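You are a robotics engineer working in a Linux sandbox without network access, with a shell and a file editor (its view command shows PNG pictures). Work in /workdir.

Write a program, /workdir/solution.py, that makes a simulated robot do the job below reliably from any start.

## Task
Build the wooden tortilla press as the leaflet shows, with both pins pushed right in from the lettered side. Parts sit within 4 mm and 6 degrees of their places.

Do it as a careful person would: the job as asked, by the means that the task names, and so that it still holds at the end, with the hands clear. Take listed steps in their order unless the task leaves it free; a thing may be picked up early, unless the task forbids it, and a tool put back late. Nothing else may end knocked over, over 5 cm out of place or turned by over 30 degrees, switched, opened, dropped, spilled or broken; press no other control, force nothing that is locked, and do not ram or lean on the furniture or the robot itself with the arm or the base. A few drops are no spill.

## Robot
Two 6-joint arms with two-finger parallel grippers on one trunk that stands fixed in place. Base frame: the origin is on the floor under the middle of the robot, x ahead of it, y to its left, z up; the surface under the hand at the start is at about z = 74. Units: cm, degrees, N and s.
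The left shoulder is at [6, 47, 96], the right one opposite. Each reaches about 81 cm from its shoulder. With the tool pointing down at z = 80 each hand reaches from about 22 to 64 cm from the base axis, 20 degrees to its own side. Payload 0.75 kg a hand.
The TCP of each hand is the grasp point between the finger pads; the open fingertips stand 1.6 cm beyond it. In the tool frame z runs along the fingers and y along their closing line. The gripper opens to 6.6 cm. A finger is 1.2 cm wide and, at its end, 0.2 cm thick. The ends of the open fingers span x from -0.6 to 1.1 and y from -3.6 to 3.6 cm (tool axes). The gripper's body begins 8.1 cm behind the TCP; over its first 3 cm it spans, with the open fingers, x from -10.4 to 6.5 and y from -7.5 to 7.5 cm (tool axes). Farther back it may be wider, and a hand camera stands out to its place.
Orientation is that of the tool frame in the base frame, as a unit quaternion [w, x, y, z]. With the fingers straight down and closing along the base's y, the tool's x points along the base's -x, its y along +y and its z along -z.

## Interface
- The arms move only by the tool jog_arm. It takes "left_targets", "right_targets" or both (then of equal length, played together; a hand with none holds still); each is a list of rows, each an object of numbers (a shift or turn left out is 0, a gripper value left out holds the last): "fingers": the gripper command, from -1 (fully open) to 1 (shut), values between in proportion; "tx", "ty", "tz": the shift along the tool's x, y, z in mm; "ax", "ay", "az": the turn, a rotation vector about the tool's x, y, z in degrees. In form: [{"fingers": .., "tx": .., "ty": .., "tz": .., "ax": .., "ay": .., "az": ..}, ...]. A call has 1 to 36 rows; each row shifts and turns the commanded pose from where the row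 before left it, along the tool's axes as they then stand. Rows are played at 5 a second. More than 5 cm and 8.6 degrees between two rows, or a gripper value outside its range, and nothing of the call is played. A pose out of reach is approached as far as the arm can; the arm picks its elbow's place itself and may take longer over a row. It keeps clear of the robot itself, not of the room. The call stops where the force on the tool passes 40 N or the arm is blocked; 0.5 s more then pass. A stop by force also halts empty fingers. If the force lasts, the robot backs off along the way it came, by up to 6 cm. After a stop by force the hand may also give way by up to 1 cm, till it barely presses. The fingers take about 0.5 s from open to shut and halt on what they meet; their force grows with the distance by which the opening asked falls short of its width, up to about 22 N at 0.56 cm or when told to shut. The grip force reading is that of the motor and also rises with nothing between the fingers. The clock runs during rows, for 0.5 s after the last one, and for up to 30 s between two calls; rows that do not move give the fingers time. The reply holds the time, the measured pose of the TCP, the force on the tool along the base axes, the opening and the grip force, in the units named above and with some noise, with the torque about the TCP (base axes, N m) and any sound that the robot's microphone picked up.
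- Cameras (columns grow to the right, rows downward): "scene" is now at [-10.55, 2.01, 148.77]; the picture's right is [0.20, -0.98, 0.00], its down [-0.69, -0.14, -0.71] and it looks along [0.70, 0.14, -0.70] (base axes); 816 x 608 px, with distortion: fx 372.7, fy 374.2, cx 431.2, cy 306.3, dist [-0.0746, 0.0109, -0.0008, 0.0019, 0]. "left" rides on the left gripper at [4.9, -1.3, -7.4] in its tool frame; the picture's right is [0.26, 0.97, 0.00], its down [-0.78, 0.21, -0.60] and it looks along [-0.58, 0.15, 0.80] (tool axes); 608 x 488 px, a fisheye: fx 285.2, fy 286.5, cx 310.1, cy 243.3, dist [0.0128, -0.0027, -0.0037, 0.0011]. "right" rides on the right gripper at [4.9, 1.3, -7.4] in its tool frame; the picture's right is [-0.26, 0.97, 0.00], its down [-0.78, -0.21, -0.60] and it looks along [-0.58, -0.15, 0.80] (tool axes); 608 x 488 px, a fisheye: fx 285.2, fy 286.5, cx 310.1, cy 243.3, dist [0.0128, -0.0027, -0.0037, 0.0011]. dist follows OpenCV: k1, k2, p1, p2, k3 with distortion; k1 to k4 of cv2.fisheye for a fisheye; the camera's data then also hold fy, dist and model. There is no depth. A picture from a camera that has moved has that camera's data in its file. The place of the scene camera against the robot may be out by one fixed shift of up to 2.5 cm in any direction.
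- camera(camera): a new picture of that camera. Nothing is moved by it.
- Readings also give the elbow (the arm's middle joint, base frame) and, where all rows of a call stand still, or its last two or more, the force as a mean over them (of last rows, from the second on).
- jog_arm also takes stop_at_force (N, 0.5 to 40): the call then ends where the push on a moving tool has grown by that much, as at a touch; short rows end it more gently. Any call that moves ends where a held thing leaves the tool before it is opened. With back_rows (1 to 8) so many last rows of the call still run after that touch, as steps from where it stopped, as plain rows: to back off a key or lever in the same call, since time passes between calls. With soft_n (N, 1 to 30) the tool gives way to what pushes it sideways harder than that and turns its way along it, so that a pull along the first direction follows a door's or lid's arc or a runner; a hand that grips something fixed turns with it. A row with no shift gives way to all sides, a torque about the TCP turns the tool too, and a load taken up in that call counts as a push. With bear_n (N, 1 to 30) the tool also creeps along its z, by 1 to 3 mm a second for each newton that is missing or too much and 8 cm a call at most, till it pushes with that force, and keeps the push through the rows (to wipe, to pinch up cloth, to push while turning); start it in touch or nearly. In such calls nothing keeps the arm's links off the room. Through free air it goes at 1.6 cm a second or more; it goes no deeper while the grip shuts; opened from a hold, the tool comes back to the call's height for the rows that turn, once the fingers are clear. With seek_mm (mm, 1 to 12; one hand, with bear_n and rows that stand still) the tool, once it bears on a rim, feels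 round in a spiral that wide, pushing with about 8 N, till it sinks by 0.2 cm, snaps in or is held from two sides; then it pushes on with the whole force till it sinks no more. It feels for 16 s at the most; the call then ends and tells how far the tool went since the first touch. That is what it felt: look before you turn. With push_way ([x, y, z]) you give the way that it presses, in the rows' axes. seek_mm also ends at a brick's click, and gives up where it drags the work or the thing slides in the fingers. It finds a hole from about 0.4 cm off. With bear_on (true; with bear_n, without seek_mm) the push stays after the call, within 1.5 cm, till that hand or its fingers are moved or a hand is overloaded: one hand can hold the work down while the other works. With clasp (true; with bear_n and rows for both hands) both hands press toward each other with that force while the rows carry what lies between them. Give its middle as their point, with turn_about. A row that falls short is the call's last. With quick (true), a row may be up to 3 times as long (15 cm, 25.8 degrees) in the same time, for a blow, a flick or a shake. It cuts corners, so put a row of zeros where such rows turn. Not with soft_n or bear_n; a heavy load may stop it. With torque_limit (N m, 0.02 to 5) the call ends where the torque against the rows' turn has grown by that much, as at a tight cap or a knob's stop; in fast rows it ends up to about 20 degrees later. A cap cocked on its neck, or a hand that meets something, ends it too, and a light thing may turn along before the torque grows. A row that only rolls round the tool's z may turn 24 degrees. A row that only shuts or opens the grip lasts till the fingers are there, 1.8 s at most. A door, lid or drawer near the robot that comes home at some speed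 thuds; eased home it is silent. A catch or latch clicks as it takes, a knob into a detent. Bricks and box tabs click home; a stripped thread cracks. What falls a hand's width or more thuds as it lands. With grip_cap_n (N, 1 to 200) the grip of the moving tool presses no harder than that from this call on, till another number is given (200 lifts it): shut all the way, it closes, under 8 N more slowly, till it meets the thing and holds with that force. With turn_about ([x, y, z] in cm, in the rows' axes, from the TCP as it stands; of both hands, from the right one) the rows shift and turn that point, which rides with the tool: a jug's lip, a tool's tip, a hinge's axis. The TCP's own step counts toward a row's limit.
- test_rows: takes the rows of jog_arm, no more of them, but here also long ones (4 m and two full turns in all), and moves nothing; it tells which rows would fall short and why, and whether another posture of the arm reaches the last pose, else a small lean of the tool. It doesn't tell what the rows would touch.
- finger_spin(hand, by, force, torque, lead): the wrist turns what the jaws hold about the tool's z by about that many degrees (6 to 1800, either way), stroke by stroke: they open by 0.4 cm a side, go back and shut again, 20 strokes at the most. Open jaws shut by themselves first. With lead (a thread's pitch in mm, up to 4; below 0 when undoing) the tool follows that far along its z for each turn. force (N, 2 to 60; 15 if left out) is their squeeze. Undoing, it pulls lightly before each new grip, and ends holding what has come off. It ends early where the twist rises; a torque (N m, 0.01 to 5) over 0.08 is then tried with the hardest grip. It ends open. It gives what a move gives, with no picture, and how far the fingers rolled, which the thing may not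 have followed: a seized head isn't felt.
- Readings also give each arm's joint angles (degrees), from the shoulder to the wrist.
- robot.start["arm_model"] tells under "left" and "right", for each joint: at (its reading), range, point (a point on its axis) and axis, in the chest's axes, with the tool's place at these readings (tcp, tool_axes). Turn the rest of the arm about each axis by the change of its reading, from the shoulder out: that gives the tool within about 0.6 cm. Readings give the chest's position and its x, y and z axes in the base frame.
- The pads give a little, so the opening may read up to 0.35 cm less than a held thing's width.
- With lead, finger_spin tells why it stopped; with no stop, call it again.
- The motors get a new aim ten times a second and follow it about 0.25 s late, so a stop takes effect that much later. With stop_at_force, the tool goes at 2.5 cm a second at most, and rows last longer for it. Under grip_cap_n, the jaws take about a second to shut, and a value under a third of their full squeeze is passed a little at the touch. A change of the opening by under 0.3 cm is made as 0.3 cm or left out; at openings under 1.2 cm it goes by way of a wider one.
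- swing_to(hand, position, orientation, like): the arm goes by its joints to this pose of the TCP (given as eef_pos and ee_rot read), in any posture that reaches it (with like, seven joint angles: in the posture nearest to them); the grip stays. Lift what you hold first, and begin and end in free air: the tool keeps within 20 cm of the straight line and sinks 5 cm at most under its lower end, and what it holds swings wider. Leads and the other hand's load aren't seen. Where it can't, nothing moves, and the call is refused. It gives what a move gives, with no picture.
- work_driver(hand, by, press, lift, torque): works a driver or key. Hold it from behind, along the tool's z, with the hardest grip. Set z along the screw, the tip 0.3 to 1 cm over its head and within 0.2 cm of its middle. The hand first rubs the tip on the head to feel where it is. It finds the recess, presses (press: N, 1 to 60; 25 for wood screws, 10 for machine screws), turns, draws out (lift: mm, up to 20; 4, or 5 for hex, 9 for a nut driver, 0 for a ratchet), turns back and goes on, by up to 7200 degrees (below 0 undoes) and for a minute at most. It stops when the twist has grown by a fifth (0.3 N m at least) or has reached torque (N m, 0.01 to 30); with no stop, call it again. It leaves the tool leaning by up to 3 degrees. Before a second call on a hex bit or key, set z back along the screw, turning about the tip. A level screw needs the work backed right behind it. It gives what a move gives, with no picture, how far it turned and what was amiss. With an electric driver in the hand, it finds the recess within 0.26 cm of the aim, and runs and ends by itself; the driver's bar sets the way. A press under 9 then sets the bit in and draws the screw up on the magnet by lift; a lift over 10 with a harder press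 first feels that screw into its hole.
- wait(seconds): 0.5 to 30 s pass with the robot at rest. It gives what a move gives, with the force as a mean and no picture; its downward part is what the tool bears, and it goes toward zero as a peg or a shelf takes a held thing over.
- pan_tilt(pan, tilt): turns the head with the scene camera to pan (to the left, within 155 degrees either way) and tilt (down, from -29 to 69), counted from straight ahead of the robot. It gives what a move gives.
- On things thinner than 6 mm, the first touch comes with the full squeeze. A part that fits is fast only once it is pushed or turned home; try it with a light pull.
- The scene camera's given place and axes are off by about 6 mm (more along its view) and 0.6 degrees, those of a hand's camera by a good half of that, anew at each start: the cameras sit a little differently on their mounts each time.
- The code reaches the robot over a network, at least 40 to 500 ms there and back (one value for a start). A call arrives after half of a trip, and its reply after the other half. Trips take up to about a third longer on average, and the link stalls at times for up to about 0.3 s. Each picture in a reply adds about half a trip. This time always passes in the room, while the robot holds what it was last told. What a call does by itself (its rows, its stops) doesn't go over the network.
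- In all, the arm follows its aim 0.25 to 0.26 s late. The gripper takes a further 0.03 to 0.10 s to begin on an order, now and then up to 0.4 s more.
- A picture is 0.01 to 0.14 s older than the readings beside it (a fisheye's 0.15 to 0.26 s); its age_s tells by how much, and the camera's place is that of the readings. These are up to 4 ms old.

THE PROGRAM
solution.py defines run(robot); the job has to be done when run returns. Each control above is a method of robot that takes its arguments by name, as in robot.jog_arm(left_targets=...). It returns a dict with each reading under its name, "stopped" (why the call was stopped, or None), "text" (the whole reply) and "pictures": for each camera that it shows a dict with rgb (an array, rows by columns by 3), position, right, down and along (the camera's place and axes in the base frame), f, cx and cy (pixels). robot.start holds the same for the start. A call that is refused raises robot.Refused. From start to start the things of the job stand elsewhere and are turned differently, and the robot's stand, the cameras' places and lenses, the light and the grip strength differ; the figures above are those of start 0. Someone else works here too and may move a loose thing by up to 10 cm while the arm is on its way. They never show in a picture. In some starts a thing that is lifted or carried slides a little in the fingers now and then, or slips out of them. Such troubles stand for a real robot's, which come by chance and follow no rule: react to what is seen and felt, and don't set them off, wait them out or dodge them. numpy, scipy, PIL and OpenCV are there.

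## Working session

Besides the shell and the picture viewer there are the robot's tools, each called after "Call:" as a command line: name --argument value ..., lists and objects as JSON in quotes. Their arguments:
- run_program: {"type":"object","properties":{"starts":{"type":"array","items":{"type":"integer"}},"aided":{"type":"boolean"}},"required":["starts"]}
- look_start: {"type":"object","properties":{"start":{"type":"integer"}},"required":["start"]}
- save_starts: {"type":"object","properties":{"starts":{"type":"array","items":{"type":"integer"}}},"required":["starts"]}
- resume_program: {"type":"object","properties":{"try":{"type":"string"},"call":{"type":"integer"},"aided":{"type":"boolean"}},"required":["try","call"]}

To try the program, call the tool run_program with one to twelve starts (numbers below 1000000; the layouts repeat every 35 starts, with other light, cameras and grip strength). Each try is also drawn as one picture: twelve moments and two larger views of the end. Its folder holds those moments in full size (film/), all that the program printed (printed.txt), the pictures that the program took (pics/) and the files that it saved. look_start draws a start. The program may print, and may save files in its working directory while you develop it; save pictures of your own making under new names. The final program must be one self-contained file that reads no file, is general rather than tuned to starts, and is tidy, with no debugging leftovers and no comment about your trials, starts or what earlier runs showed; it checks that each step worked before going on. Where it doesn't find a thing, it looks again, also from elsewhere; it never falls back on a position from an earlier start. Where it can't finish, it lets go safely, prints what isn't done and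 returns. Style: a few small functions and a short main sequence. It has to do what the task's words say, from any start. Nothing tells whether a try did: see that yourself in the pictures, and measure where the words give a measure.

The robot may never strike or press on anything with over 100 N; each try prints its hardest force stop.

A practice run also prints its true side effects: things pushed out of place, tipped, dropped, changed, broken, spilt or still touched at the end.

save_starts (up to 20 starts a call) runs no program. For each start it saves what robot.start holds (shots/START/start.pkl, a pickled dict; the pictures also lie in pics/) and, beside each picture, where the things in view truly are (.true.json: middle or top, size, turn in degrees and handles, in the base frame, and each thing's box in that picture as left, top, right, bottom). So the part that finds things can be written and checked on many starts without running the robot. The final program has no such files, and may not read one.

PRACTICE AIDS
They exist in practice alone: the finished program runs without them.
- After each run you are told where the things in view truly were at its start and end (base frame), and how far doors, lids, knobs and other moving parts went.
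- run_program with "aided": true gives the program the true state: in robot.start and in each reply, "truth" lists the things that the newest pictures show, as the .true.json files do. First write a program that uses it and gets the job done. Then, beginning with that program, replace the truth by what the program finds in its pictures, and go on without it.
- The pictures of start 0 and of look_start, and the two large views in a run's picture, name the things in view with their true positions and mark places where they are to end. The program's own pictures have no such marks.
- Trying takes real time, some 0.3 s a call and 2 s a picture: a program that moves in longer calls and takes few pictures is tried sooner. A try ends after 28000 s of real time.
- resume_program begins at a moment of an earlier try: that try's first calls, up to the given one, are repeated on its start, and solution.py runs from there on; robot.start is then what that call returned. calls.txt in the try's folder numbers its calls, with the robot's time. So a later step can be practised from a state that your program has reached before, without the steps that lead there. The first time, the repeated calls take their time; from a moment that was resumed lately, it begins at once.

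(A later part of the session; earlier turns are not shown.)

```bash
cd /workdir; cat > lay.py <<'E'
import json,glob,pickle
for s in range(35):
    th={}
    d=pickle.load(open(f'shots/{s}/start.pkl','rb'))
    allt=[]
    for c in ['scene','left','right']:
        for t in json.load(open(f'shots/{s}/pics/000_{c}.true.json'))['things']:
            k=(t['name'],tuple(t['centre']))
            if k not in th: th[k]=t
    print('---',s,d['left_eef_pos'],d['right_eef_pos'],d['head pan, tilt'],d['pictures']['scene']['position'],d['pictures']['scene']['rgb'].shape,d['pictures']['scene']['f'],d['pictures']['left']['f'], d['arm_model']['left']['point'][1],d['chest position'])
    print('   '+' | '.join(f"{t['name'].replace('wooden ','').replace('press ','')} {t['centre'][0]},{t['centre'][1]},{t['centre'][2]} y{t['yaw']:.0f} {t['size']}" for k,t in sorted(th.items())))
E
python3 lay.py
```

```text
--- 0 [26.55, 11.49, 107.26] [33.02, -12.34, 103.91] [11.2, 44.7] [-10.55   2.01 148.77] (608, 816, 3) 372.7 285.2 [6.0, 47.0, 0.0] [0.01, -0.01, 96.01]
   pin rest 54.2,-4.8,75.0 y-116 [11.0, 6.0, 2.1] | short post 32.0,29.9,77.6 y157 [3.2, 3.2, 7.3] | short post 52.8,33.5,77.6 y-166 [3.2, 3.2, 7.3] | tall post 30.1,-13.7,79.0 y-94 [3.2, 3.2, 10.1] | tall post 42.9,6.0,79.0 y-49 [3.2, 3.2, 10.1] | pin 52.7,-7.5,76.2 y-116 [2.2, 2.2, 11.3] | pin 55.5,-1.8,76.2 y-116 [2.2, 2.2, 11.3] | base 57.1,16.8,75.4 y-81 [24.0, 17.0, 2.8] | lever 71.0,-20.8,75.3 y176 [25.9, 3.9, 2.6] | plate 44.6,51.7,76.6 y-92 [19.4, 16.0, 5.2]
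--- 1 [28.2, 5.95, 106.29] [34.2, -30.12, 103.25] [-0.5, 52.4] [-1.1350e+01 -9.0000e-02  1.4745e+02] (608, 816, 3) 395.7 285.2 [6.0, 47.0, 0.0] [0.01, 0.02, 95.99]
   pin rest 45.6,-32.1,75.0 y-92 [11.0, 6.0, 2.1] | short post 37.5,31.0,77.6 y41 [3.2, 3.2, 7.3] | short post 44.5,13.1,77.6 y62 [3.2, 3.2, 7.3] | tall post 29.7,-0.7,79.0 y-53 [3.2, 3.2, 10.1] | tall post 34.0,-38.5,79.0 y-70 [3.2, 3.2, 10.1] | pin 45.3,-35.2,76.2 y-92 [2.2, 2.2, 11.3] | pin 45.6,-28.8,76.2 y-92 [2.2, 2.2, 11.3] | base 44.5,-7.0,75.4 y-100 [24.0, 17.0, 2.8] | lever 62.5,-24.1,75.3 y98 [25.9, 3.9, 2.6] | plate 59.4,21.4,76.6 y-98 [19.4, 16.0, 5.2]
--- 2 [35.18, -0.36, 95.56] [34.75, -36.38, 100.69] [-10.5, 57.9] [-12.31  -1.55 146.58] (608, 816, 3) 431.3 285.2 [6.0, 47.0, 0.0] [-0.01, -0.02, 96.01]
   pin rest 38.7,-36.5,75.0 y-89 [11.0, 6.0, 2.1] | short post 34.2,-11.1,77.6 y-84 [3.2, 3.2, 7.3] | short post 37.1,25.6,77.6 y-50 [3.2, 3.2, 7.3] | tall post 36.3,-51.6,79.0 y114 [3.2, 3.2, 10.1] | tall post 41.6,-22.6,79.0 y169 [3.2, 3.2, 10.1] | pin 38.5,-33.2,76.2 y-89 [2.2, 2.2, 11.3] | pin 38.6,-39.6,76.2 y-89 [2.2, 2.2, 11.3] | base 52.8,-5.4,75.4 y-25 [24.0, 17.0, 2.8] | lever 60.8,-33.3,75.3 y-84 [25.9, 3.9, 2.6] | plate 59.0,32.7,76.6 y-30 [19.4, 16.0, 5.2]
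--- 3 [34.9, 4.44, 98.29] [40.69, -27.9, 99.94] [-4.8, 43.9] [-10.29  -0.87 148.92] (608, 816, 3) 486.2 285.2 [6.0, 47.0, 0.0] [0.02, -0.0, 95.99]
   pin rest 55.2,-37.9,75.0 y-66 [11.0, 6.0, 2.1] | short post 47.0,10.4,77.6 y58 [3.2, 3.2, 7.3] | short post 53.0,14.0,77.6 y152 [3.2, 3.2, 7.3] | tall post 33.8,-12.8,79.0 y156 [3.2, 3.2, 10.1] | tall post 40.2,-41.5,79.0 y120 [3.2, 3.2, 10.1] | pin 53.8,-35.0,76.2 y-66 [2.2, 2.2, 11.3] | pin 56.4,-40.8,76.2 y-66 [2.2, 2.2, 11.3] | base 50.2,-11.1,75.4 y-114 [24.0, 17.0, 2.8] | lever 69.6,-28.1,75.3 y-89 [25.9, 3.9, 2.6] | plate 53.4,33.1,76.6 y-91 [19.4, 16.0, 5.2]
--- 4 [31.46, 16.14, 108.4] [34.34, -7.65, 98.26] [18.8, 47.3] [-11.2    3.23 148.32] (608, 816, 3) 412.5 285.2 [6.0, 47.0, 0.0] [-0.01, 0.0, 96.0]
   pin rest 34.4,-11.5,75.0 y-67 [11.0, 6.0, 2.1] | short post 29.6,46.2,77.6 y85 [3.2, 3.2, 7.3] | short post 61.6,21.8,77.6 y21 [3.2, 3.2, 7.3] | tall post 34.0,-24.7,79.0 y-1 [3.2, 3.2, 10.1] | tall post 59.8,4.8,79.0 y89 [3.2, 3.2, 10.1] | pin 33.0,-8.5,76.2 y-67 [2.2, 2.2, 11.3] | pin 35.5,-14.4,76.2 y-67 [2.2, 2.2, 11.3] | base 38.9,19.3,75.4 y89 [24.0, 17.0, 2.8] | lever 61.0,-12.0,75.3 y-87 [25.9, 3.9, 2.6] | plate 47.6,50.1,76.6 y44 [19.4, 16.0, 5.2]
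--- 5 [28.22, 6.13, 108.08] [31.55, -15.77, 104.77] [13.0, 54.4] [-11.86   2.04 147.13] (608, 816, 3) 401.8 285.2 [6.0, 47.0, 0.0] [-0.0, -0.01, 96.0]
   pin rest 50.5,-20.5,75.0 y-83 [11.0, 6.0, 2.1] | short post 30.9,32.9,77.6 y137 [3.2, 3.2, 7.3] | short post 34.9,18.5,77.6 y88 [3.2, 3.2, 7.3] | tall post 31.5,-20.9,79.0 y98 [3.2, 3.2, 10.1] | tall post 50.3,-32.8,79.0 y143 [3.2, 3.2, 10.1] | pin 50.0,-17.2,76.2 y-83 [2.2, 2.2, 11.3] | pin 50.7,-23.6,76.2 y-83 [2.2, 2.2, 11.3] | base 43.7,1.0,75.4 y-88 [24.0, 17.0, 2.8] | lever 62.9,-6.5,75.3 y-78 [25.9, 3.9, 2.6] | plate 51.7,31.9,76.6 y-4 [19.4, 16.0, 5.2]
--- 6 [34.99, 3.65, 95.74] [36.0, -33.03, 105.43] [-14.1, 55.5] [-12.06  -2.16 146.95] (608, 816, 3) 454.0 285.2 [6.0, 47.0, 0.0] [-0.01, 0.0, 96.01]
   pin rest 59.3,-30.5,75.0 y-91 [11.0, 6.0, 2.1] | short post 40.9,6.0,77.6 y-128 [3.2, 3.2, 7.3] | short post 45.1,22.1,77.6 y116 [3.2, 3.2, 7.3] | tall post 35.2,-44.4,79.0 y-102 [3.2, 3.2, 10.1] | tall post 48.4,-37.3,79.0 y-129 [3.2, 3.2, 10.1] | pin 59.1,-33.6,76.2 y-91 [2.2, 2.2, 11.3] | pin 59.2,-27.2,76.2 y-91 [2.2, 2.2, 11.3] | base 51.9,-14.7,75.4 y0 [24.0, 17.0, 2.8] | lever 61.3,-47.1,75.3 y165 [25.9, 3.9, 2.6] | plate 59.6,21.1,76.6 y103 [19.4, 16.0, 5.2]
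--- 7 [28.49, -3.15, 95.56] [37.36, -43.63, 106.12] [-3.6, 54.5] [-11.67  -0.57 147.11] (608, 816, 3) 445.0 285.2 [6.0, 47.0, 0.0] [-0.01, -0.01, 96.0]
   pin rest 48.9,-31.8,75.0 y-83 [11.0, 6.0, 2.1] | short post 28.1,14.9,77.6 y-172 [3.2, 3.2, 7.3] | short post 37.1,11.9,77.6 y-97 [3.2, 3.2, 7.3] | tall post 36.2,-36.6,79.0 y-161 [3.2, 3.2, 10.1] | tall post 41.8,-42.7,79.0 y110 [3.2, 3.2, 10.1] | pin 48.4,-28.6,76.2 y-83 [2.2, 2.2, 11.3] | pin 49.2,-34.9,76.2 y-83 [2.2, 2.2, 11.3] | base 44.4,-9.9,75.4 y108 [24.0, 17.0, 2.8] | lever 59.1,-38.8,75.3 y-92 [25.9, 3.9, 2.6] | plate 46.8,27.2,76.6 y-20 [19.4, 16.0, 5.2]
--- 8 [27.97, 7.18, 108.21] [37.54, -18.14, 101.36] [6.3, 45.7] [-10.53   1.13 148.59] (608, 816, 3) 376.6 285.2 [6.0, 47.0, 0.0] [-0.02, 0.0, 95.99]
   pin rest 48.9,-19.8,75.0 y-56 [11.0, 6.0, 2.1] | short post 35.5,7.5,77.6 y62 [3.2, 3.2, 7.3] | short post 38.2,32.6,77.6 y62 [3.2, 3.2, 7.3] | tall post 35.4,-30.7,79.0 y43 [3.2, 3.2, 10.1] | tall post 35.8,-37.9,79.0 y139 [3.2, 3.2, 10.1] | pin 47.0,-17.2,76.2 y-56 [2.2, 2.2, 11.3] | pin 50.5,-22.5,76.2 y-56 [2.2, 2.2, 11.3] | base 58.6,5.6,75.4 y154 [24.0, 17.0, 2.8] | lever 64.5,-23.2,75.3 y-89 [25.9, 3.9, 2.6] | plate 54.8,35.8,76.6 y-56 [19.4, 16.0, 5.2]
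--- 9 [26.06, 12.61, 107.59] [33.31, -11.49, 98.01] [3.1, 53.0] [-11.44   0.5  147.36] (608, 816, 3) 411.8 285.2 [6.0, 47.0, 0.0] [0.0, -0.0, 96.01]
   pin rest 35.1,-12.6,75.0 y-73 [11.0, 6.0, 2.1] | short post 33.4,39.1,77.6 y-124 [3.2, 3.2, 7.3] | short post 52.4,25.1,77.6 y133 [3.2, 3.2, 7.3] | tall post 33.8,2.4,79.0 y-29 [3.2, 3.2, 10.1] | tall post 41.6,-26.9,79.0 y-139 [3.2, 3.2, 10.1] | pin 34.0,-9.5,76.2 y-73 [2.2, 2.2, 11.3] | pin 35.9,-15.7,76.2 y-73 [2.2, 2.2, 11.3] | base 46.5,8.0,75.4 y-90 [24.0, 17.0, 2.8] | lever 61.0,-13.5,75.3 y-80 [25.9, 3.9, 2.6] | plate 56.2,45.4,76.6 y22 [19.4, 16.0, 5.2]
--- 10 [28.32, 5.51, 105.68] [42.69, -33.49, 106.17] [3.9, 54.3] [-11.65   0.62 147.14] (608, 816, 3) 455.4 285.2 [6.0, 47.0, 0.0] [-0.0, 0.02, 96.0]
   pin rest 51.5,-33.3,75.0 y-108 [11.0, 6.0, 2.1] | short post 42.3,27.7,77.6 y39 [3.2, 3.2, 7.3] | short post 43.7,19.8,77.6 y-175 [3.2, 3.2, 7.3] | tall post 33.8,-16.4,79.0 y0 [3.2, 3.2, 10.1] | tall post 52.4,-20.4,79.0 y130 [3.2, 3.2, 10.1] | pin 50.4,-36.2,76.2 y-108 [2.2, 2.2, 11.3] | pin 52.3,-30.1,76.2 y-108 [2.2, 2.2, 11.3] | base 56.1,-3.3,75.4 y166 [24.0, 17.0, 2.8] | lever 65.1,-35.9,75.3 y95 [25.9, 3.9, 2.6] | plate 61.6,24.5,76.6 y-117 [19.4, 16.0, 5.2]
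--- 11 [25.93, 12.89, 107.67] [33.16, -12.08, 105.49] [-2.4, 44.2] [-10.3   -0.44 148.87] (608, 816, 3) 372.6 285.2 [6.0, 47.0, 0.0] [-0.0, 0.0, 95.99]
   pin rest 41.8,-22.5,75.0 y-101 [11.0, 6.0, 2.1] | short post 35.8,42.9,77.6 y-61 [3.2, 3.2, 7.3] | short post 40.3,35.1,77.6 y51 [3.2, 3.2, 7.3] | tall post 49.0,-9.7,79.0 y93 [3.2, 3.2, 10.1] | tall post 53.7,-16.5,79.0 y-137 [3.2, 3.2, 10.1] | pin 41.1,-25.5,76.2 y-101 [2.2, 2.2, 11.3] | pin 42.3,-19.2,76.2 y-101 [2.2, 2.2, 11.3] | base 46.6,4.8,75.4 y176 [24.0, 17.0, 2.8] | lever 66.2,-23.3,75.3 y96 [25.9, 3.9, 2.6] | plate 61.8,32.4,76.6 y68 [19.4, 16.0, 5.2]
--- 12 [27.55, 8.69, 105.71] [30.71, -17.48, 107.02] [6.6, 54.2] [-11.67   1.05 147.17] (608, 816, 3) 431.2 285.2 [6.0, 47.0, 0.0] [-0.01, -0.0, 95.99]
   pin rest 44.9,-17.1,75.0 y-90 [11.0, 6.0, 2.1] | short post 35.9,40.8,77.6 y-67 [3.2, 3.2, 7.3] | short post 61.2,11.3,77.6 y172 [3.2, 3.2, 7.3] | tall post 34.5,-10.0,79.0 y80 [3.2, 3.2, 10.1] | tall post 52.8,-33.4,79.0 y-58 [3.2, 3.2, 10.1] | pin 44.7,-13.8,76.2 y-90 [2.2, 2.2, 11.3] | pin 44.8,-20.2,76.2 y-90 [2.2, 2.2, 11.3] | base 41.7,8.0,75.4 y-99 [24.0, 17.0, 2.8] | lever 69.7,-38.1,75.3 y91 [25.9, 3.9, 2.6] | plate 66.8,36.6,76.6 y-87 [19.4, 16.0, 5.2]
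--- 13 [35.13, 0.72, 95.62] [41.11, -37.0, 99.63] [6.0, 43.2] [-10.23   1.1  149.06] (608, 816, 3) 398.5 285.2 [6.0, 47.0, 0.0] [-0.0, 0.0, 96.0]
   pin rest 45.5,-38.4,75.0 y-113 [11.0, 6.0, 2.1] | short post 36.8,20.4,77.6 y-144 [3.2, 3.2, 7.3] | short post 37.7,30.4,77.6 y53 [3.2, 3.2, 7.3] | tall post 37.6,-22.7,79.0 y-18 [3.2, 3.2, 10.1] | tall post 58.1,-26.9,79.0 y-159 [3.2, 3.2, 10.1] | pin 44.1,-41.2,76.2 y-113 [2.2, 2.2, 11.3] | pin 46.6,-35.3,76.2 y-113 [2.2, 2.2, 11.3] | base 45.3,-2.8,75.4 y96 [24.0, 17.0, 2.8] | lever 76.4,-37.4,75.3 y146 [25.9, 3.9, 2.6] | plate 53.8,26.4,76.6 y20 [19.4, 16.0, 5.2]
--- 14 [35.67, 21.82, 106.55] [28.5, -4.12, 105.08] [24.1, 54.4] [-12.43   3.71 147.13] (608, 816, 3) 477.2 285.2 [6.0, 47.0, 0.0] [-0.0, 0.02, 96.0]
   pin rest 48.1,-9.0,75.0 y-72 [11.0, 6.0, 2.1] | short post 25.3,42.7,77.6 y118 [3.2, 3.2, 7.3] | short post 57.8,27.0,77.6 y-115 [3.2, 3.2, 7.3] | tall post 25.1,22.3,79.0 y176 [3.2, 3.2, 10.1] | tall post 33.8,-3.8,79.0 y-167 [3.2, 3.2, 10.1] | pin 46.9,-6.0,76.2 y-72 [2.2, 2.2, 11.3] | pin 48.9,-12.0,76.2 y-72 [2.2, 2.2, 11.3] | base 39.9,20.6,75.4 y-106 [24.0, 17.0, 2.8] | lever 57.0,9.4,75.3 y-88 [25.9, 3.9, 2.6] | plate 50.4,55.1,76.6 y168 [19.4, 16.0, 5.2]
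--- 15 [32.38, 14.03, 99.13] [34.14, -8.4, 98.18] [3.2, 59.6] [-12.45   0.46 146.33] (608, 816, 3) 437.2 285.2 [6.0, 47.0, 0.0] [0.0, -0.01, 95.99]
   pin rest 51.2,-18.7,75.0 y-110 [11.0, 6.0, 2.1] | short post 35.8,40.6,77.6 y-177 [3.2, 3.2, 7.3] | short post 43.9,30.9,77.6 y-72 [3.2, 3.2, 7.3] | tall post 32.4,-18.1,79.0 y152 [3.2, 3.2, 10.1] | tall post 38.0,-24.6,79.0 y-133 [3.2, 3.2, 10.1] | pin 50.0,-21.6,76.2 y-110 [2.2, 2.2, 11.3] | pin 52.1,-15.6,76.2 y-110 [2.2, 2.2, 11.3] | base 52.0,12.2,75.4 y155 [24.0, 17.0, 2.8] | lever 46.7,-7.1,75.3 y-2 [25.9, 3.9, 2.6] | plate 51.9,48.1,76.6 y-15 [19.4, 16.0, 5.2]
--- 16 [33.5, 11.1, 98.29] [42.33, -23.57, 99.84] [2.1, 57.3] [-12.08   0.32 146.68] (608, 816, 3) 435.9 285.2 [6.0, 47.0, 0.0] [0.02, 0.01, 95.99]
   pin rest 47.4,-22.9,75.0 y-108 [11.0, 6.0, 2.1] | short post 39.8,38.2,77.6 y149 [3.2, 3.2, 7.3] | short post 47.6,20.1,77.6 y95 [3.2, 3.2, 7.3] | tall post 48.6,-12.1,79.0 y-8 [3.2, 3.2, 10.1] | tall post 57.7,0.9,79.0 y-88 [3.2, 3.2, 10.1] | pin 46.3,-25.8,76.2 y-108 [2.2, 2.2, 11.3] | pin 48.3,-19.8,76.2 y-108 [2.2, 2.2, 11.3] | base 35.2,1.9,75.4 y-82 [24.0, 17.0, 2.8] | lever 68.1,-32.9,75.3 y96 [25.9, 3.9, 2.6] | plate 55.8,47.4,76.6 y-112 [19.4, 16.0, 5.2]
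--- 17 [34.58, 6.87, 103.49] [31.16, -16.63, 108.25] [3.7, 56.0] [-11.88   0.57 146.88] (608, 816, 3) 470.4 285.2 [6.0, 47.0, 0.0] [0.01, -0.01, 96.0]
   pin rest 46.4,-38.1,75.0 y-84 [11.0, 6.0, 2.1] | short post 35.8,2.5,77.6 y25 [3.2, 3.2, 7.3] | short post 44.2,30.1,77.6 y-180 [3.2, 3.2, 7.3] | tall post 38.0,-20.3,79.0 y-33 [3.2, 3.2, 10.1] | tall post 52.1,-19.4,79.0 y3 [3.2, 3.2, 10.1] | pin 45.9,-34.8,76.2 y-84 [2.2, 2.2, 11.3] | pin 46.6,-41.2,76.2 y-84 [2.2, 2.2, 11.3] | base 55.4,4.1,75.4 y-32 [24.0, 17.0, 2.8] | lever 66.0,-38.4,75.3 y97 [25.9, 3.9, 2.6] | plate 60.7,31.1,76.6 y4 [19.4, 16.0, 5.2]
--- 18 [33.49, 10.92, 100.5] [31.06, -16.86, 106.73] [-1.5, 52.9] [-11.42  -0.25 147.37] (608, 816, 3) 398.8 285.2 [6.0, 47.0, 0.0] [0.01, 0.0, 96.0]
   pin rest 51.2,-20.5,75.0 y-89 [11.0, 6.0, 2.1] | short post 42.1,23.7,77.6 y178 [3.2, 3.2, 7.3] | short post 59.1,49.1,77.6 y135 [3.2, 3.2, 7.3] | tall post 41.6,-7.7,79.0 y-69 [3.2, 3.2, 10.1] | tall post 58.9,-8.3,79.0 y45 [3.2, 3.2, 10.1] | pin 51.0,-17.2,76.2 y-89 [2.2, 2.2, 11.3] | pin 51.1,-23.6,76.2 y-89 [2.2, 2.2, 11.3] | base 54.3,7.8,75.4 y170 [24.0, 17.0, 2.8] | lever 65.2,-34.9,75.3 y-170 [25.9, 3.9, 2.6] | plate 68.7,33.6,76.6 y179 [19.4, 16.0, 5.2]
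--- 19 [33.75, 10.23, 98.66] [31.31, -16.33, 104.41] [10.7, 46.3] [-10.72   1.89 148.5 ] (608, 816, 3) 409.4 285.2 [6.0, 47.0, 0.0] [0.0, 0.01, 96.02]
   pin rest 49.7,-25.1,75.0 y-67 [11.0, 6.0, 2.1] | short post 41.3,21.4,77.6 y135 [3.2, 3.2, 7.3] | short post 49.1,19.1,77.6 y-24 [3.2, 3.2, 7.3] | tall post 33.3,-12.7,79.0 y-24 [3.2, 3.2, 10.1] | tall post 34.6,-1.7,79.0 y171 [3.2, 3.2, 10.1] | tortilla leaflet 75.9,15.2,87.3 y-99 [42.0, 19.3, 26.5] | pin 48.2,-22.1,76.2 y-67 [2.2, 2.2, 11.3] | pin 50.8,-28.0,76.2 y-67 [2.2, 2.2, 11.3] | base 49.6,-3.7,75.4 y-97 [24.0, 17.0, 2.8] | lever 70.3,-22.4,75.3 y103 [25.9, 3.9, 2.6] | plate 45.8,39.3,76.6 y93 [19.4, 16.0, 5.2]
--- 20 [32.58, 13.55, 99.82] [36.77, -19.58, 102.48] [7.2, 41.0] [-10.03   1.35 149.45] (608, 816, 3) 373.2 285.2 [6.0, 47.0, 0.0] [-0.01, 0.0, 96.03]
   pin rest 46.9,-17.0,75.0 y-89 [11.0, 6.0, 2.1] | short post 30.5,23.4,77.6 y-24 [3.2, 3.2, 7.3] | short post 31.0,3.4,77.6 y68 [3.2, 3.2, 7.3] | tall post 57.3,-7.8,79.0 y-86 [3.2, 3.2, 10.1] | tall post 58.4,-16.8,79.0 y-50 [3.2, 3.2, 10.1] | pin 46.6,-13.7,76.2 y-89 [2.2, 2.2, 11.3] | pin 46.8,-20.1,76.2 y-89 [2.2, 2.2, 11.3] | base 47.4,6.2,75.4 y-3 [24.0, 17.0, 2.8] | lever 48.2,-34.4,75.3 y6 [25.9, 3.9, 2.6] | plate 46.6,38.5,76.6 y23 [19.4, 16.0, 5.2]
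--- 21 [32.52, 13.51, 98.67] [35.84, -21.35, 100.52] [2.4, 59.4] [-12.39   0.35 146.37] (608, 816, 3) 441.9 285.2 [6.0, 47.0, 0.0] [0.01, 0.01, 96.01]
   pin rest 42.1,-24.4,75.0 y-100 [11.0, 6.0, 2.1] | short post 44.7,28.8,77.6 y-80 [3.2, 3.2, 7.3] | short post 65.1,13.4,77.6 y127 [3.2, 3.2, 7.3] | tall post 41.0,-12.3,79.0 y-134 [3.2, 3.2, 10.1] | tall post 59.5,-13.5,79.0 y81 [3.2, 3.2, 10.1] | pin 41.4,-27.5,76.2 y-100 [2.2, 2.2, 11.3] | pin 42.5,-21.1,76.2 y-100 [2.2, 2.2, 11.3] | base 46.3,5.9,75.4 y32 [24.0, 17.0, 2.8] | lever 68.1,-19.7,75.3 y97 [25.9, 3.9, 2.6] | plate 62.1,36.0,76.6 y-165 [19.4, 16.0, 5.2]
--- 22 [34.48, 7.03, 99.3] [39.5, -25.99, 98.83] [9.6, 45.2] [-10.56   1.72 148.68] (608, 816, 3) 435.8 285.2 [6.0, 47.0, 0.0] [-0.01, 0.02, 96.0]
   pin rest 50.4,-26.1,75.0 y-97 [11.0, 6.0, 2.1] | short post 30.8,26.2,77.6 y-128 [3.2, 3.2, 7.3] | short post 51.8,23.3,77.6 y-25 [3.2, 3.2, 7.3] | tall post 47.5,-7.6,79.0 y-142 [3.2, 3.2, 10.1] | tall post 59.9,-18.2,79.0 y179 [3.2, 3.2, 10.1] | pin 49.9,-29.2,76.2 y-97 [2.2, 2.2, 11.3] | pin 50.7,-22.9,76.2 y-97 [2.2, 2.2, 11.3] | base 45.1,8.9,75.4 y177 [24.0, 17.0, 2.8] | lever 58.6,-39.6,75.3 y-3 [25.9, 3.9, 2.6] | plate 62.1,38.4,76.6 y-157 [19.4, 16.0, 5.2]
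--- 23 [33.62, 10.59, 102.38] [36.85, -25.45, 98.11] [-2.4, 55.7] [-11.83  -0.37 146.93] (608, 816, 3) 379.3 285.2 [6.0, 47.0, 0.0] [0.0, -0.0, 95.99]
   pin rest 39.5,-24.5,75.0 y-54 [11.0, 6.0, 2.1] | short post 30.3,34.9,77.6 y-78 [3.2, 3.2, 7.3] | short post 40.4,16.5,77.6 y15 [3.2, 3.2, 7.3] | tall post 33.1,3.7,79.0 y38 [3.2, 3.2, 10.1] | tall post 35.9,-3.8,79.0 y135 [3.2, 3.2, 10.1] | pin 37.5,-22.0,76.2 y-54 [2.2, 2.2, 11.3] | pin 41.3,-27.1,76.2 y-54 [2.2, 2.2, 11.3] | base 54.3,-3.2,75.4 y-89 [24.0, 17.0, 2.8] | lever 60.5,-36.9,75.3 y-85 [25.9, 3.9, 2.6] | plate 46.6,35.8,76.6 y-24 [19.4, 16.0, 5.2]
--- 24 [28.17, 6.15, 105.53] [36.04, -21.03, 101.9] [8.3, 46.1] [-10.63   1.47 148.51] (608, 816, 3) 488.0 285.2 [6.0, 47.0, 0.0] [-0.01, 0.0, 96.01]
   pin rest 50.9,-25.6,75.0 y-79 [11.0, 6.0, 2.1] | short post 52.1,17.9,77.6 y156 [3.2, 3.2, 7.3] | short post 60.3,10.2,77.6 y-166 [3.2, 3.2, 7.3] | tall post 49.9,-38.2,79.0 y176 [3.2, 3.2, 10.1] | tall post 58.9,-7.4,79.0 y-50 [3.2, 3.2, 10.1] | pin 50.1,-22.4,76.2 y-79 [2.2, 2.2, 11.3] | pin 51.3,-28.7,76.2 y-79 [2.2, 2.2, 11.3] | base 41.0,-3.5,75.4 y86 [24.0, 17.0, 2.8] | lever 71.8,-26.7,75.3 y-60 [25.9, 3.9, 2.6] | plate 51.4,34.5,76.6 y-134 [19.4, 16.0, 5.2]
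--- 25 [39.21, 61.48, 103.04] [38.86, -37.57, 103.91] [-7.3, 53.5] [-11.58  -1.17 147.26] (608, 816, 3) 382.0 285.2 [6.0, 47.0, 0.0] [-0.01, -0.0, 96.01]
   pin rest 49.1,-31.2,75.0 y-83 [11.0, 6.0, 2.1] | short post 39.9,17.8,77.6 y-4 [3.2, 3.2, 7.3] | short post 40.4,39.1,77.6 y165 [3.2, 3.2, 7.3] | tall post 43.2,-42.6,79.0 y-64 [3.2, 3.2, 10.1] | tall post 64.0,-6.1,79.0 y130 [3.2, 3.2, 10.1] | pin 48.6,-27.9,76.2 y-83 [2.2, 2.2, 11.3] | pin 49.4,-34.3,76.2 y-83 [2.2, 2.2, 11.3] | base 46.1,-6.6,75.4 y123 [24.0, 17.0, 2.8] | lever 68.5,-32.1,75.3 y111 [25.9, 3.9, 2.6] | plate 56.6,23.3,76.6 y43 [19.4, 16.0, 5.2]
--- 26 [28.28, 5.53, 108.52] [34.3, -23.88, 100.9] [-11.0, 45.5] [-10.63  -1.96 148.63] (608, 816, 3) 480.2 285.2 [6.0, 47.0, 0.0] [0.01, 0.0, 96.01]
   pin rest 45.1,-34.5,75.0 y-99 [11.0, 6.0, 2.1] | short post 32.2,17.7,77.6 y-167 [3.2, 3.2, 7.3] | short post 35.9,29.2,77.6 y-5 [3.2, 3.2, 7.3] | tall post 29.4,-9.5,79.0 y180 [3.2, 3.2, 10.1] | tall post 39.5,-23.3,79.0 y-105 [3.2, 3.2, 10.1] | pin 44.5,-37.6,76.2 y-99 [2.2, 2.2, 11.3] | pin 45.5,-31.2,76.2 y-99 [2.2, 2.2, 11.3] | base 46.4,-4.8,75.4 y179 [24.0, 17.0, 2.8] | lever 69.1,-36.0,75.3 y-35 [25.9, 3.9, 2.6] | plate 50.8,19.9,76.6 y-99 [19.4, 16.0, 5.2]
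--- 27 [36.68, 19.96, 102.9] [33.44, -11.12, 103.58] [0.8, 45.6] [-10.45   0.15 148.62] (608, 816, 3) 397.3 285.2 [6.0, 47.0, 0.0] [0.0, 0.01, 96.0]
   pin rest 53.1,-13.0,75.0 y-91 [11.0, 6.0, 2.1] | short post 42.5,27.3,77.6 y-144 [3.2, 3.2, 7.3] | short post 63.6,26.2,77.6 y-158 [3.2, 3.2, 7.3] | tall post 34.9,11.2,79.0 y145 [3.2, 3.2, 10.1] | tall post 43.3,-16.6,79.0 y45 [3.2, 3.2, 10.1] | pin 52.9,-16.1,76.2 y-91 [2.2, 2.2, 11.3] | pin 53.0,-9.7,76.2 y-91 [2.2, 2.2, 11.3] | base 51.8,8.6,75.4 y80 [24.0, 17.0, 2.8] | lever 47.4,-25.5,75.3 y-4 [25.9, 3.9, 2.6] | plate 47.9,46.9,76.6 y93 [19.4, 16.0, 5.2]
--- 28 [31.25, 16.59, 104.57] [35.37, -68.31, 104.27] [7.3, 59.6] [-12.5    1.05 146.33] (608, 816, 3) 459.0 285.2 [6.0, 47.0, 0.0] [-0.02, 0.0, 96.01]
   husk tamale 38.0,-92.2,76.8 y-90 [4.7, 3.3, 11.4] | husk tamale 38.0,-84.4,76.8 y-90 [4.7, 3.3, 11.4] | husk tamale 38.0,-76.6,76.8 y-90 [4.7, 3.3, 11.4] | husk tamale 38.0,-68.8,76.8 y-90 [4.7, 3.3, 11.4] | husk tamale 52.8,-80.5,76.8 y-90 [4.7, 3.3, 11.4] | husk tamale 52.8,-72.7,76.8 y-90 [4.7, 3.3, 11.4] | short post 31.8,52.6,77.6 y-128 [3.2, 3.2, 7.3] | short post 43.2,34.5,77.6 y-48 [3.2, 3.2, 7.3] | tall post 44.5,-19.4,79.0 y129 [3.2, 3.2, 10.1] | tall post 54.7,-1.3,79.0 y-24 [3.2, 3.2, 10.1] | tamale board 45.5,-80.5,74.6 y-90 [32.0, 31.0, 1.2] | pin 35.7,-8.3,76.2 y-104 [2.2, 2.2, 11.3] | pin 37.3,-2.1,76.2 y-104 [2.2, 2.2, 11.3] | base 52.3,17.0,75.4 y-87 [24.0, 17.0, 2.8] | lever 61.9,-20.5,75.3 y-88 [25.9, 3.9, 2.6] | plate 48.4,54.7,76.6 y169 [19.4, 16.0, 5.2]
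--- 29 [28.65, -1.91, 98.51] [38.33, -34.79, 107.95] [-4.2, 44.7] [-10.37  -0.76 148.79] (608, 816, 3) 443.9 285.2 [6.0, 47.0, 0.0] [-0.02, -0.0, 96.01]
   pin rest 46.4,-33.4,75.0 y-84 [11.0, 6.0, 2.1] | short post 30.4,27.4,77.6 y99 [3.2, 3.2, 7.3] | short post 38.1,12.4,77.6 y-123 [3.2, 3.2, 7.3] | tall post 32.0,-5.3,79.0 y46 [3.2, 3.2, 10.1] | tall post 34.7,-35.4,79.0 y11 [3.2, 3.2, 10.1] | pin 45.9,-30.2,76.2 y-84 [2.2, 2.2, 11.3] | pin 46.6,-36.6,76.2 y-84 [2.2, 2.2, 11.3] | base 49.2,-8.9,75.4 y-101 [24.0, 17.0, 2.8] | lever 70.9,-34.1,75.3 y173 [25.9, 3.9, 2.6] | plate 59.5,31.5,76.6 y-176 [19.4, 16.0, 5.2]
--- 30 [37.29, 18.77, 102.35] [33.69, -10.33, 100.15] [11.7, 44.3] [-10.53   2.11 148.85] (608, 816, 3) 460.1 285.2 [6.0, 47.0, 0.0] [0.02, 0.0, 96.02]
   pin rest 49.6,-17.2,75.0 y-101 [11.0, 6.0, 2.1] | short post 27.0,32.1,77.6 y-117 [3.2, 3.2, 7.3] | short post 39.6,39.9,77.6 y57 [3.2, 3.2, 7.3] | tall post 31.0,-16.3,79.0 y-88 [3.2, 3.2, 10.1] | tall post 39.6,-8.5,79.0 y-58 [3.2, 3.2, 10.1] | tortilla leaflet 75.4,11.3,87.3 y-79 [42.0, 19.3, 26.5] | pin 48.9,-20.2,76.2 y-101 [2.2, 2.2, 11.3] | pin 50.1,-14.0,76.2 y-101 [2.2, 2.2, 11.3] | base 45.4,16.5,75.4 y-135 [24.0, 17.0, 2.8] | lever 52.8,-29.8,75.3 y-179 [25.9, 3.9, 2.6] | plate 41.5,55.9,76.6 y-88 [19.4, 16.0, 5.2]
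--- 31 [34.15, 8.88, 101.37] [34.8, -23.05, 104.67] [4.6, 56.7] [-12.     0.7  146.77] (608, 816, 3) 436.5 285.2 [6.0, 47.0, 0.0] [-0.01, 0.0, 95.99]
   pin rest 45.3,-20.7,75.0 y-125 [11.0, 6.0, 2.1] | short post 31.1,8.3,77.6 y123 [3.2, 3.2, 7.3] | short post 34.9,24.5,77.6 y-3 [3.2, 3.2, 7.3] | tall post 35.7,-13.8,79.0 y50 [3.2, 3.2, 10.1] | tall post 40.3,-35.9,79.0 y44 [3.2, 3.2, 10.1] | pin 43.4,-23.1,76.2 y-125 [2.2, 2.2, 11.3] | pin 47.1,-17.9,76.2 y-125 [2.2, 2.2, 11.3] | base 44.8,4.1,75.4 y89 [24.0, 17.0, 2.8] | lever 59.9,-9.3,75.3 y93 [25.9, 3.9, 2.6] | plate 54.9,32.6,76.6 y-26 [19.4, 16.0, 5.2]
--- 32 [34.94, 4.44, 99.19] [37.19, -28.07, 106.45] [-13.2, 60.2] [-12.73  -1.86 146.26] (608, 816, 3) 383.2 285.2 [6.0, 47.0, 0.0] [-0.01, -0.02, 95.99]
   pin rest 36.4,-24.9,75.0 y-88 [11.0, 6.0, 2.1] | short post 33.6,11.4,77.6 y159 [3.2, 3.2, 7.3] | short post 64.4,7.1,77.6 y145 [3.2, 3.2, 7.3] | tall post 31.6,5.7,79.0 y85 [3.2, 3.2, 10.1] | tall post 40.4,-36.2,79.0 y49 [3.2, 3.2, 10.1] | pin 36.1,-21.6,76.2 y-88 [2.2, 2.2, 11.3] | pin 36.4,-28.0,76.2 y-88 [2.2, 2.2, 11.3] | base 48.6,1.3,75.4 y-94 [24.0, 17.0, 2.8] | lever 54.3,-42.9,75.3 y-178 [25.9, 3.9, 2.6] | plate 51.0,28.4,76.6 y166 [19.4, 16.0, 5.2]
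--- 33 [32.73, 13.25, 100.88] [31.21, -16.51, 105.04] [1.6, 51.7] [-11.25   0.25 147.57] (608, 816, 3) 485.4 285.2 [6.0, 47.0, 0.0] [-0.02, 0.02, 96.0]
   pin rest 45.1,-17.9,75.0 y-103 [11.0, 6.0, 2.1] | short post 28.6,17.5,77.6 y27 [3.2, 3.2, 7.3] | short post 31.1,26.5,77.6 y12 [3.2, 3.2, 7.3] | tall post 31.7,-2.5,79.0 y43 [3.2, 3.2, 10.1] | tall post 32.3,-22.7,79.0 y87 [3.2, 3.2, 10.1] | pin 44.3,-20.9,76.2 y-103 [2.2, 2.2, 11.3] | pin 45.7,-14.7,76.2 y-103 [2.2, 2.2, 11.3] | base 51.0,4.8,75.4 y143 [24.0, 17.0, 2.8] | lever 59.0,-23.7,75.3 y-88 [25.9, 3.9, 2.6] | plate 56.8,36.7,76.6 y-121 [19.4, 16.0, 5.2]
--- 34 [31.83, 15.3, 102.11] [27.84, -7.5, 107.33] [0.5, 53.4] [-1.1490e+01  8.0000e-02  1.4728e+02] (608, 816, 3) 412.3 285.2 [6.0, 47.0, 0.0] [-0.0, -0.01, 96.02]
   pin rest 54.8,-10.8,75.0 y-82 [11.0, 6.0, 2.1] | short post 30.5,25.2,77.6 y93 [3.2, 3.2, 7.3] | short post 48.6,34.1,77.6 y70 [3.2, 3.2, 7.3] | tall post 29.8,3.2,79.0 y-44 [3.2, 3.2, 10.1] | tall post 38.7,-6.8,79.0 y176 [3.2, 3.2, 10.1] | pin 54.2,-7.6,76.2 y-82 [2.2, 2.2, 11.3] | pin 55.1,-13.9,76.2 y-82 [2.2, 2.2, 11.3] | base 48.5,11.9,75.4 y126 [24.0, 17.0, 2.8] | lever 66.1,-22.2,75.3 y-82 [25.9, 3.9, 2.6] | plate 56.6,50.5,76.6 y25 [19.4, 16.0, 5.2]
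```

```bash
cd /workdir; cat > solution.py <<'E'
import numpy as np, pickle, os, sys
from scipy.spatial.transform import Rotation as Rot
def quat(R):
    q=Rot.from_matrix(R).as_quat(); return [float(q[3]),float(q[0]),float(q[1]),float(q[2])]
DOWN=np.diag([-1.,1,-1])
def ori(yaw,pitch=0):
    return Rot.from_euler('z',yaw,degrees=True).as_matrix()@Rot.from_euler('y',-pitch,degrees=True).as_matrix()@DOWN
LOG=[]
def run(robot):
    print(os.getcwd(), sys.version, os.cpu_count())
    print([a for a in dir(robot) if not a.startswith('_')])
    print(robot.start.keys())
    def sw(h,p,R):
        try:
            r=robot.swing_to(hand=h,position=list(map(float,p)),orientation=quat(R))
            print('swing',h,p,quat(R)); print(r['text'])
        except robot.Refused as e:
            print('refused',e)
    def cam(c):
        r=robot.camera(camera=c); LOG.append(r); print(r['text']); return r
    sw('right',[30,-55,105],ori(0))
    sw('left',[30,60,105],ori(0))
    cam('scene')
    sw('left',[58,22,98],ori(0,50))
    cam('left')
    sw('left',[65,28,98],ori(0,45))
    cam('left')
    sw('left',[65,18,98],ori(0,45))
    cam('left')
    sw('left',[67,30,90],ori(0,45))
    cam('left')
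    sw('left',[67,18,90],ori(0,45))
    cam('left')
    sw('left',[50,17,92],ori(0,0))
    cam('left')
    sw('left',[40,50,92],ori(0,0))
    cam('left')
    r=robot.jog_arm(left_targets=[{'tz':10}]*3)
    print(r['text'], r['pictures'].keys())
    r=robot.jog_arm(left_targets=[{'tz':0}]*3)
    print(r['text'], r['pictures'].keys())
    r=robot.jog_arm(left_targets=[{'tz':0}]*3)
    print(r['text'], r['pictures'].keys())
    pickle.dump(LOG,open('log.pkl','wb'))
E
```

```text
(no output)
```

Call:
run_program --starts '[0]' --aided true

```text
start 0: the program ran to its end; ended at 28 s after 20 calls; force stops 0; side effects: none; picture: runs/004_start0/film.png
truly, at the start (base frame, cm): wooden press base middle [57.1, 16.8, 75.4], turned -81.0 degrees; short wooden post middle [52.8, 33.5, 77.6], turned -166.0 degrees; short wooden post middle [32.0, 29.9, 77.6], turned 157.0 degrees; tall wooden post middle [42.9, 6.0, 79.0], turned -49.0 degrees; tall wooden post middle [30.1, -13.7, 79.0], turned -94.0 degrees; wooden press plate middle [44.6, 51.7, 76.6], turned -92.0 degrees; wooden press lever middle [71.0, -20.8, 75.3], turned 176.0 degrees; wooden pin middle [55.5, -1.8, 76.2], turned -116.0 degrees; wooden pin middle [52.7, -7.5, 76.2], turned -116.0 degrees; pin rest middle [54.2, -4.8, 75.0], turned -116.0 degrees
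truly, at the end (base frame, cm): wooden press base middle [57.1, 16.8, 75.4], turned -81.0 degrees; short wooden post middle [52.8, 33.5, 77.6], turned -166.0 degrees; short wooden post middle [32.0, 29.9, 77.6], turned 157.0 degrees; tall wooden post middle [42.9, 6.0, 79.0], turned -49.0 degrees; tall wooden post middle [30.1, -13.7, 79.0], turned -94.0 degrees; wooden press plate middle [44.6, 51.7, 76.6], turned -92.0 degrees; wooden press lever middle [71.0, -20.8, 75.3], turned 176.0 degrees; wooden pin middle [55.5, -1.8, 76.2], turned -116.0 degrees; wooden pin middle [52.7, -7.5, 76.2], turned -116.0 degrees; husk tamale middle [38.0, -68.8, 76.8], turned -90.0 degrees; husk tamale middle [38.0, -76.6, 76.8], turned -90.0 degrees; husk tamale middle [52.8, -72.7, 76.8], turned -90.0 degrees; husk tamale middle [38.0, -84.4, 76.8], turned -90.0 degrees; tamale board middle [45.5, -80.5, 74.6], turned -90.0 degrees; husk tamale middle [52.8, -80.5, 76.8], turned -90.0 degrees
]
left_contact_force: [0.1, 0.7, 2.6]
left_ft_torque: [0.03, 0.19, -0.02]
left_gripper_width: 6.6
left_finger_force: 0.0
left_joint angles: [-5.0, 5.9, 0.0, 117.1, -0.1, 57.4, -5.1]
left_elbow: [15.0, 47.81, 125.2]
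right_eef_pos: [29.95, -54.91, 104.55]
right_ee_rot: [-0.008, 0.0, 1.0, 0.002]
right_contact_force: [2.0, -0.6, 0.8]
right_ft_torque: [0.01, 0.08, 0.02]
right_gripper_width: 6.6
right_finger_force: 0.0
right_joint angles: [-18.2, -19.5, 0.0, 112.8, -0.1, 87.7, -18.3]
right_elbow: [1.81, -45.62, 126.3]
left joints allow a turn about the tool's z of: [170.0, -180.0]
chest position: [0.01, -0.01, 96.01]
chest axes: [[1.0, 0.0, 0.0], [0.0, 1.0, 0.0], [0.0, 0.0, 1.0]]
head pan, tilt: [11.2, 44.7] dict_keys([])
time: 26.5
left_eef_pos: [39.87, 50.01, 88.84]
left_ee_rot: [-0.003, 0.001, 1.0, 0.0]
left_contact_force: [0.6, -0.8, 2.2]
left_mean force: [0.76, -0.14, 2.72]
left_ft_torque: [0.01, 0.23, 0.0]
left_gripper_width: 6.6
left_finger_force: 0.1
left_joint angles: [-5.0, 6.0, 0.0, 117.2, -0.1, 57.3, -5.1]
left_elbow: [15.0, 47.81, 125.2]
right_eef_pos: [29.95, -54.91, 104.55]
right_ee_rot: [-0.008, 0.0, 1.0, 0.002]
right_contact_force: [1.8, -0.5, -0.2]
right_mean force: [1.86, -0.41, 0.33]
right_ft_torque: [-0.02, 0.06, -0.02]
right_gripper_width: 6.6
right_finger_force: 0.2
right_joint angles: [-18.2, -19.5, 0.0, 112.8, -0.1, 87.7, -18.3]
right_elbow: [1.81, -45.62, 126.3]
left joints allow a turn about the tool's z of: [170.0, -180.0]
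chest position: [0.01, -0.01, 96.01]
chest axes: [[1.0, 0.0, 0.0], [0.0, 1.0, 0.0], [0.0, 0.0, 1.0]]
head pan, tilt: [11.2, 44.7] dict_keys([])
time: 28.1
left_eef_pos: [39.85, 50.01, 88.82]
left_ee_rot: [-0.004, 0.001, 1.0, 0.0]
left_contact_force: [-0.1, 0.3, 2.6]
left_mean force: [0.56, -0.3, 2.99]
left_ft_torque: [0.0, 0.19, -0.02]
left_gripper_width: 6.6
left_finger_force: 0.0
left_joint angles: [-5.0, 6.0, 0.0, 117.2, -0.1, 57.3, -5.1]
left_elbow: [15.0, 47.81, 125.2]
right_eef_pos: [29.95, -54.91, 104.55]
right_ee_rot: [-0.008, 0.0, 1.0, 0.002]
right_contact_force: [1.5, -1.9, -0.3]
right_mean force: [1.98, -0.62, 0.26]
right_ft_torque: [-0.01, 0.06, -0.01]
right_gripper_width: 6.6
right_finger_force: 0.1
right_joint angles: [-18.2, -19.5, 0.0, 112.8, -0.1, 87.7, -18.3]
right_elbow: [1.81, -45.62, 126.3]
left joints allow a turn about the tool's z of: [170.0, -180.0]
chest position: [0.01, -0.01, 96.01]
chest axes: [[1.0, 0.0, 0.0], [0.0, 1.0, 0.0], [0.0, 0.0, 1.0]]
head pan, tilt: [11.2, 44.7] dict_keys([])
```

```bash
cd /workdir; ls -R runs/004_start0 | head -70; cat runs/004_start0/calls.txt | cut -c1-250; head -120 runs/004_start0/printed.txt | cut -c1-400
```

```text
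runs/004_start0:
calls.txt
film
film.png
log.pkl
pics
printed.txt
solution.py

runs/004_start0/film:
00_0s.png
01_5s.png
02_5s.png
03_6s.png
04_11s.png
05_11s.png
06_17s.png
07_17s.png
08_23s.png
09_28s.png
10_28s.png
11_28s.png

runs/004_start0/pics:
000_left.json
000_left.png
000_right.json
000_right.png
000_scene.json
000_scene.png
004_scene.json
004_scene.png
006_left.json
006_left.png
008_left.json
008_left.png
011_left.json
011_left.png
013_left.json
013_left.png
016_left.json
016_left.png
018_left.json
018_left.png
021_left.json
021_left.png
1 2.3 s swing_to
2 5.2 s swing_to
3 5.7 s camera
4 8.2 s swing_to
5 8.7 s camera
6 10.5 s swing_to
7 10.9 s camera
8 12.7 s swing_to
9 13.1 s camera
10 15.0 s swing_to
11 15.4 s camera
12 17.2 s swing_to
13 17.7 s camera
14 19.8 s swing_to
15 20.3 s camera
16 22.7 s swing_to
17 23.2 s camera
18 25.0 s jog_arm
19 26.5 s jog_arm
20 28.1 s jog_arm
/workdir/runs/004_start0 3.13.15 (main, Aug  5 2026, 12:25:43) [GCC 15.3.0] 2
['Refused', 'start']
dict_keys(['stopped', 'text', 'time', 'left_eef_pos', 'left_ee_rot', 'left_contact_force', 'left_ft_torque', 'left_gripper_width', 'left_finger_force', 'left_joint angles', 'left_elbow', 'right_eef_pos', 'right_ee_rot', 'right_contact_force', 'right_ft_torque', 'right_gripper_width', 'right_finger_force', 'right_joint angles', 'right_elbow', 'chest position', 'chest axes', 'head pan, tilt', 'truth
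swing right [30, -55, 105] [0.0, 0.0, 1.0, 0.0]
time: 2.3
left_eef_pos: [26.57, 11.49, 107.25]
left_ee_rot: [-0.004, 0.002, 1.0, 0.007]
left_contact_force: [1.0, -0.9, 0.8]
left_ft_torque: [0.02, 0.06, 0.01]
left_gripper_width: 6.6
left_finger_force: 0.1
left_joint angles: [60.0, 10.8, 0.0, 73.7, -0.1, 96.4, 59.8]
left_elbow: [11.8, 36.99, 124.3]
right_eef_pos: [30.05, -54.96, 104.63]
right_ee_rot: [-0.009, -0.001, 1.0, 0.001]
right_contact_force: [5.4, -2.1, 4.1]
right_ft_torque: [-0.01, 0.22, -0.03]
right_gripper_width: 6.6
right_finger_force: 0.0
right_joint angles: [-18.1, -19.2, 0.0, 112.4, -0.2, 87.8, -18.3]
right_elbow: [1.99, -45.71, 126.29]
chest position: [0.01, -0.01, 96.01]
chest axes: [[1.0, -0.0001, 0.0], [0.0001, 1.0, 0.0], [0.0, 0.0, 1.0]]
head pan, tilt: [11.2, 44.7]
swing left [30, 60, 105] [0.0, 0.0, 1.0, 0.0]
time: 5.2
left_eef_pos: [30.08, 59.96, 104.54]
left_ee_rot: [-0.009, -0.001, 1.0, -0.005]
left_contact_force: [4.4, 1.5, 3.5]
left_ft_torque: [-0.11, 0.16, -0.03]
left_gripper_width: 6.6
left_finger_force: 0.0
left_joint angles: [-28.3, -15.2, 0.0, 109.1, 0.0, 87.5, -28.2]
left_elbow: [4.1, 45.98, 126.49]
right_eef_pos: [30.03, -54.94, 104.59]
right_ee_rot: [-0.009, -0.001, 1.0, 0.002]
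right_contact_force: [4.9, -0.5, 1.8]
right_ft_torque: [-0.01, 0.21, 0.0]
right_gripper_width: 6.6
right_finger_force: 0.1
right_joint angles: [-18.1, -19.2, 0.0, 112.5, -0.2, 87.8, -18.3]
right_elbow: [1.91, -45.69, 126.3]
chest position: [0.01, -0.01, 96.01]
chest axes: [[1.0, 0.0, 0.0], [0.0, 1.0, 0.0], [0.0, 0.0, 1.0]]
head pan, tilt: [11.2, 44.7]
taken
swing left [58, 22, 98] [0.42261826174069944, 0.0, 0.9063077870366499, 0.0]
time: 8.2
left_eef_pos: [57.59, 22.19, 96.94]
left_ee_rot: [0.413, 0.002, 0.911, 0.005]
left_contact_force: [-5.8, 4.4, 1.1]
left_ft_torque: [0.06, 0.12, 0.19]
left_gripper_width: 6.6
left_finger_force: 0.0
left_joint angles: [34.3, 21.7, 0.0, 91.0, -49.3, 34.7, 67.6]
left_elbow: [19.7, 37.6, 121.69]
right_eef_pos: [29.99, -54.91, 104.58]
right_ee_rot: [-0.009, -0.001, 1.0, 0.002]
right_contact_force: [4.4, -1.3, 1.4]
right_ft_torque: [-0.01, 0.19, 0.0]
right_gripper_width: 6.6
right_finger_force: 0.0
right_joint angles: [-18.2, -19.3, 0.0, 112.6, -0.2, 87.8, -18.3]
right_elbow: [1.91, -45.69, 126.3]
chest position: [0.01, -0.01, 96.01]
chest axes: [[1.0, -0.0001, 0.0], [0.0001, 1.0, 0.0], [0.0, 0.0, 1.0]]
head pan, tilt: [11.2, 44.7]
taken
swing left [65, 28, 98] [0.3826834323650898, 0.0, 0.9238795325112867, 0.0]
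time: 10.5
left_eef_pos: [64.6, 28.36, 96.91]
left_ee_rot: [0.373, -0.001, 0.928, 0.006]
left_contact_force: [-8.6, 2.9, -0.2]
left_ft_torque: [0.15, 0.13, 0.09]
left_gripper_width: 6.6
left_finger_force: 0.0
left_joint angles: [22.9, 28.9, 0.0, 76.7, -28.1, 36.5, 40.0]
left_elbow: [24.21, 39.3, 119.42]
right_eef_pos: [29.98, -54.9, 104.57]
right_ee_rot: [-0.009, -0.001, 1.0, 0.002]
right_contact_force: [3.5, -0.5, 0.7]
right_ft_torque: [-0.04, 0.18, -0.01]
right_gripper_width: 6.6
right_finger_force: 0.0
right_joint angles: [-18.2, -19.3, 0.0, 112.7, -0.1, 87.7, -18.3]
right_elbow: [1.91, -45.69, 126.3]
chest position: [0.01, -0.01, 96.01]
chest axes: [[1.0, 0.0, 0.0], [0.0, 1.0, 0.0], [0.0, 0.0, 1.0]]
head pan, tilt: [11.2, 44.7]
taken
swing left [65, 18, 98] [0.3826834323650898, 0.0, 0.9238795325112867, 0.0]
time: 12.7
left_eef_pos: [64.55, 17.74, 96.77]
left_ee_rot: [0.371, 0.008, 0.928, 0.003]
left_contact_force: [-8.7, 6.1, -0.5]
left_ft_torque: [-0.16, -0.05, -0.13]
left_gripper_width: 6.6
left_finger_force: 0.1
left_joint angles: [33.2, 39.7, 0.0, 58.0, -30.4, 47.9, 45.8]
left_elbow: [25.91, 34.0, 115.3]
right_eef_pos: [29.97, -54.9, 104.56]
right_ee_rot: [-0.009, -0.001, 1.0, 0.002]
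right_contact_force: [3.5, -0.8, 2.0]
right_ft_torque: [0.04, 0.1, 0.0]
right_gripper_width: 6.6
right_finger_force: 0.1
right_joint angles: [-18.2, -19.3, 0.0, 112.7, -0.1, 87.7, -18.3]
right_elbow: [1.91, -45.69, 126.3]
chest position: [0.01, -0.01, 96.01]
chest axes: [[1.0, 0.0, 0.0], [0.0, 1.0, 0.0], [0.0, 0.0, 1.0]]
head pan, tilt: [11.2, 44.7]
taken
swing left [67, 30, 90] [0.3826834323650898, 0.0, 0.9238795325112867, 0.0]
time: 15.0
left_eef_pos: [66.78, 30.47, 87.5]
left_ee_rot: [0.362, -0.003, 0.932, 0.01]
left_contact_force: [11.2, -3.9, -3.6]
left_ft_torque: [0.16, 0.08, 0.08]
left_gripper_width: 6.6
left_finger_force: 0.0
```

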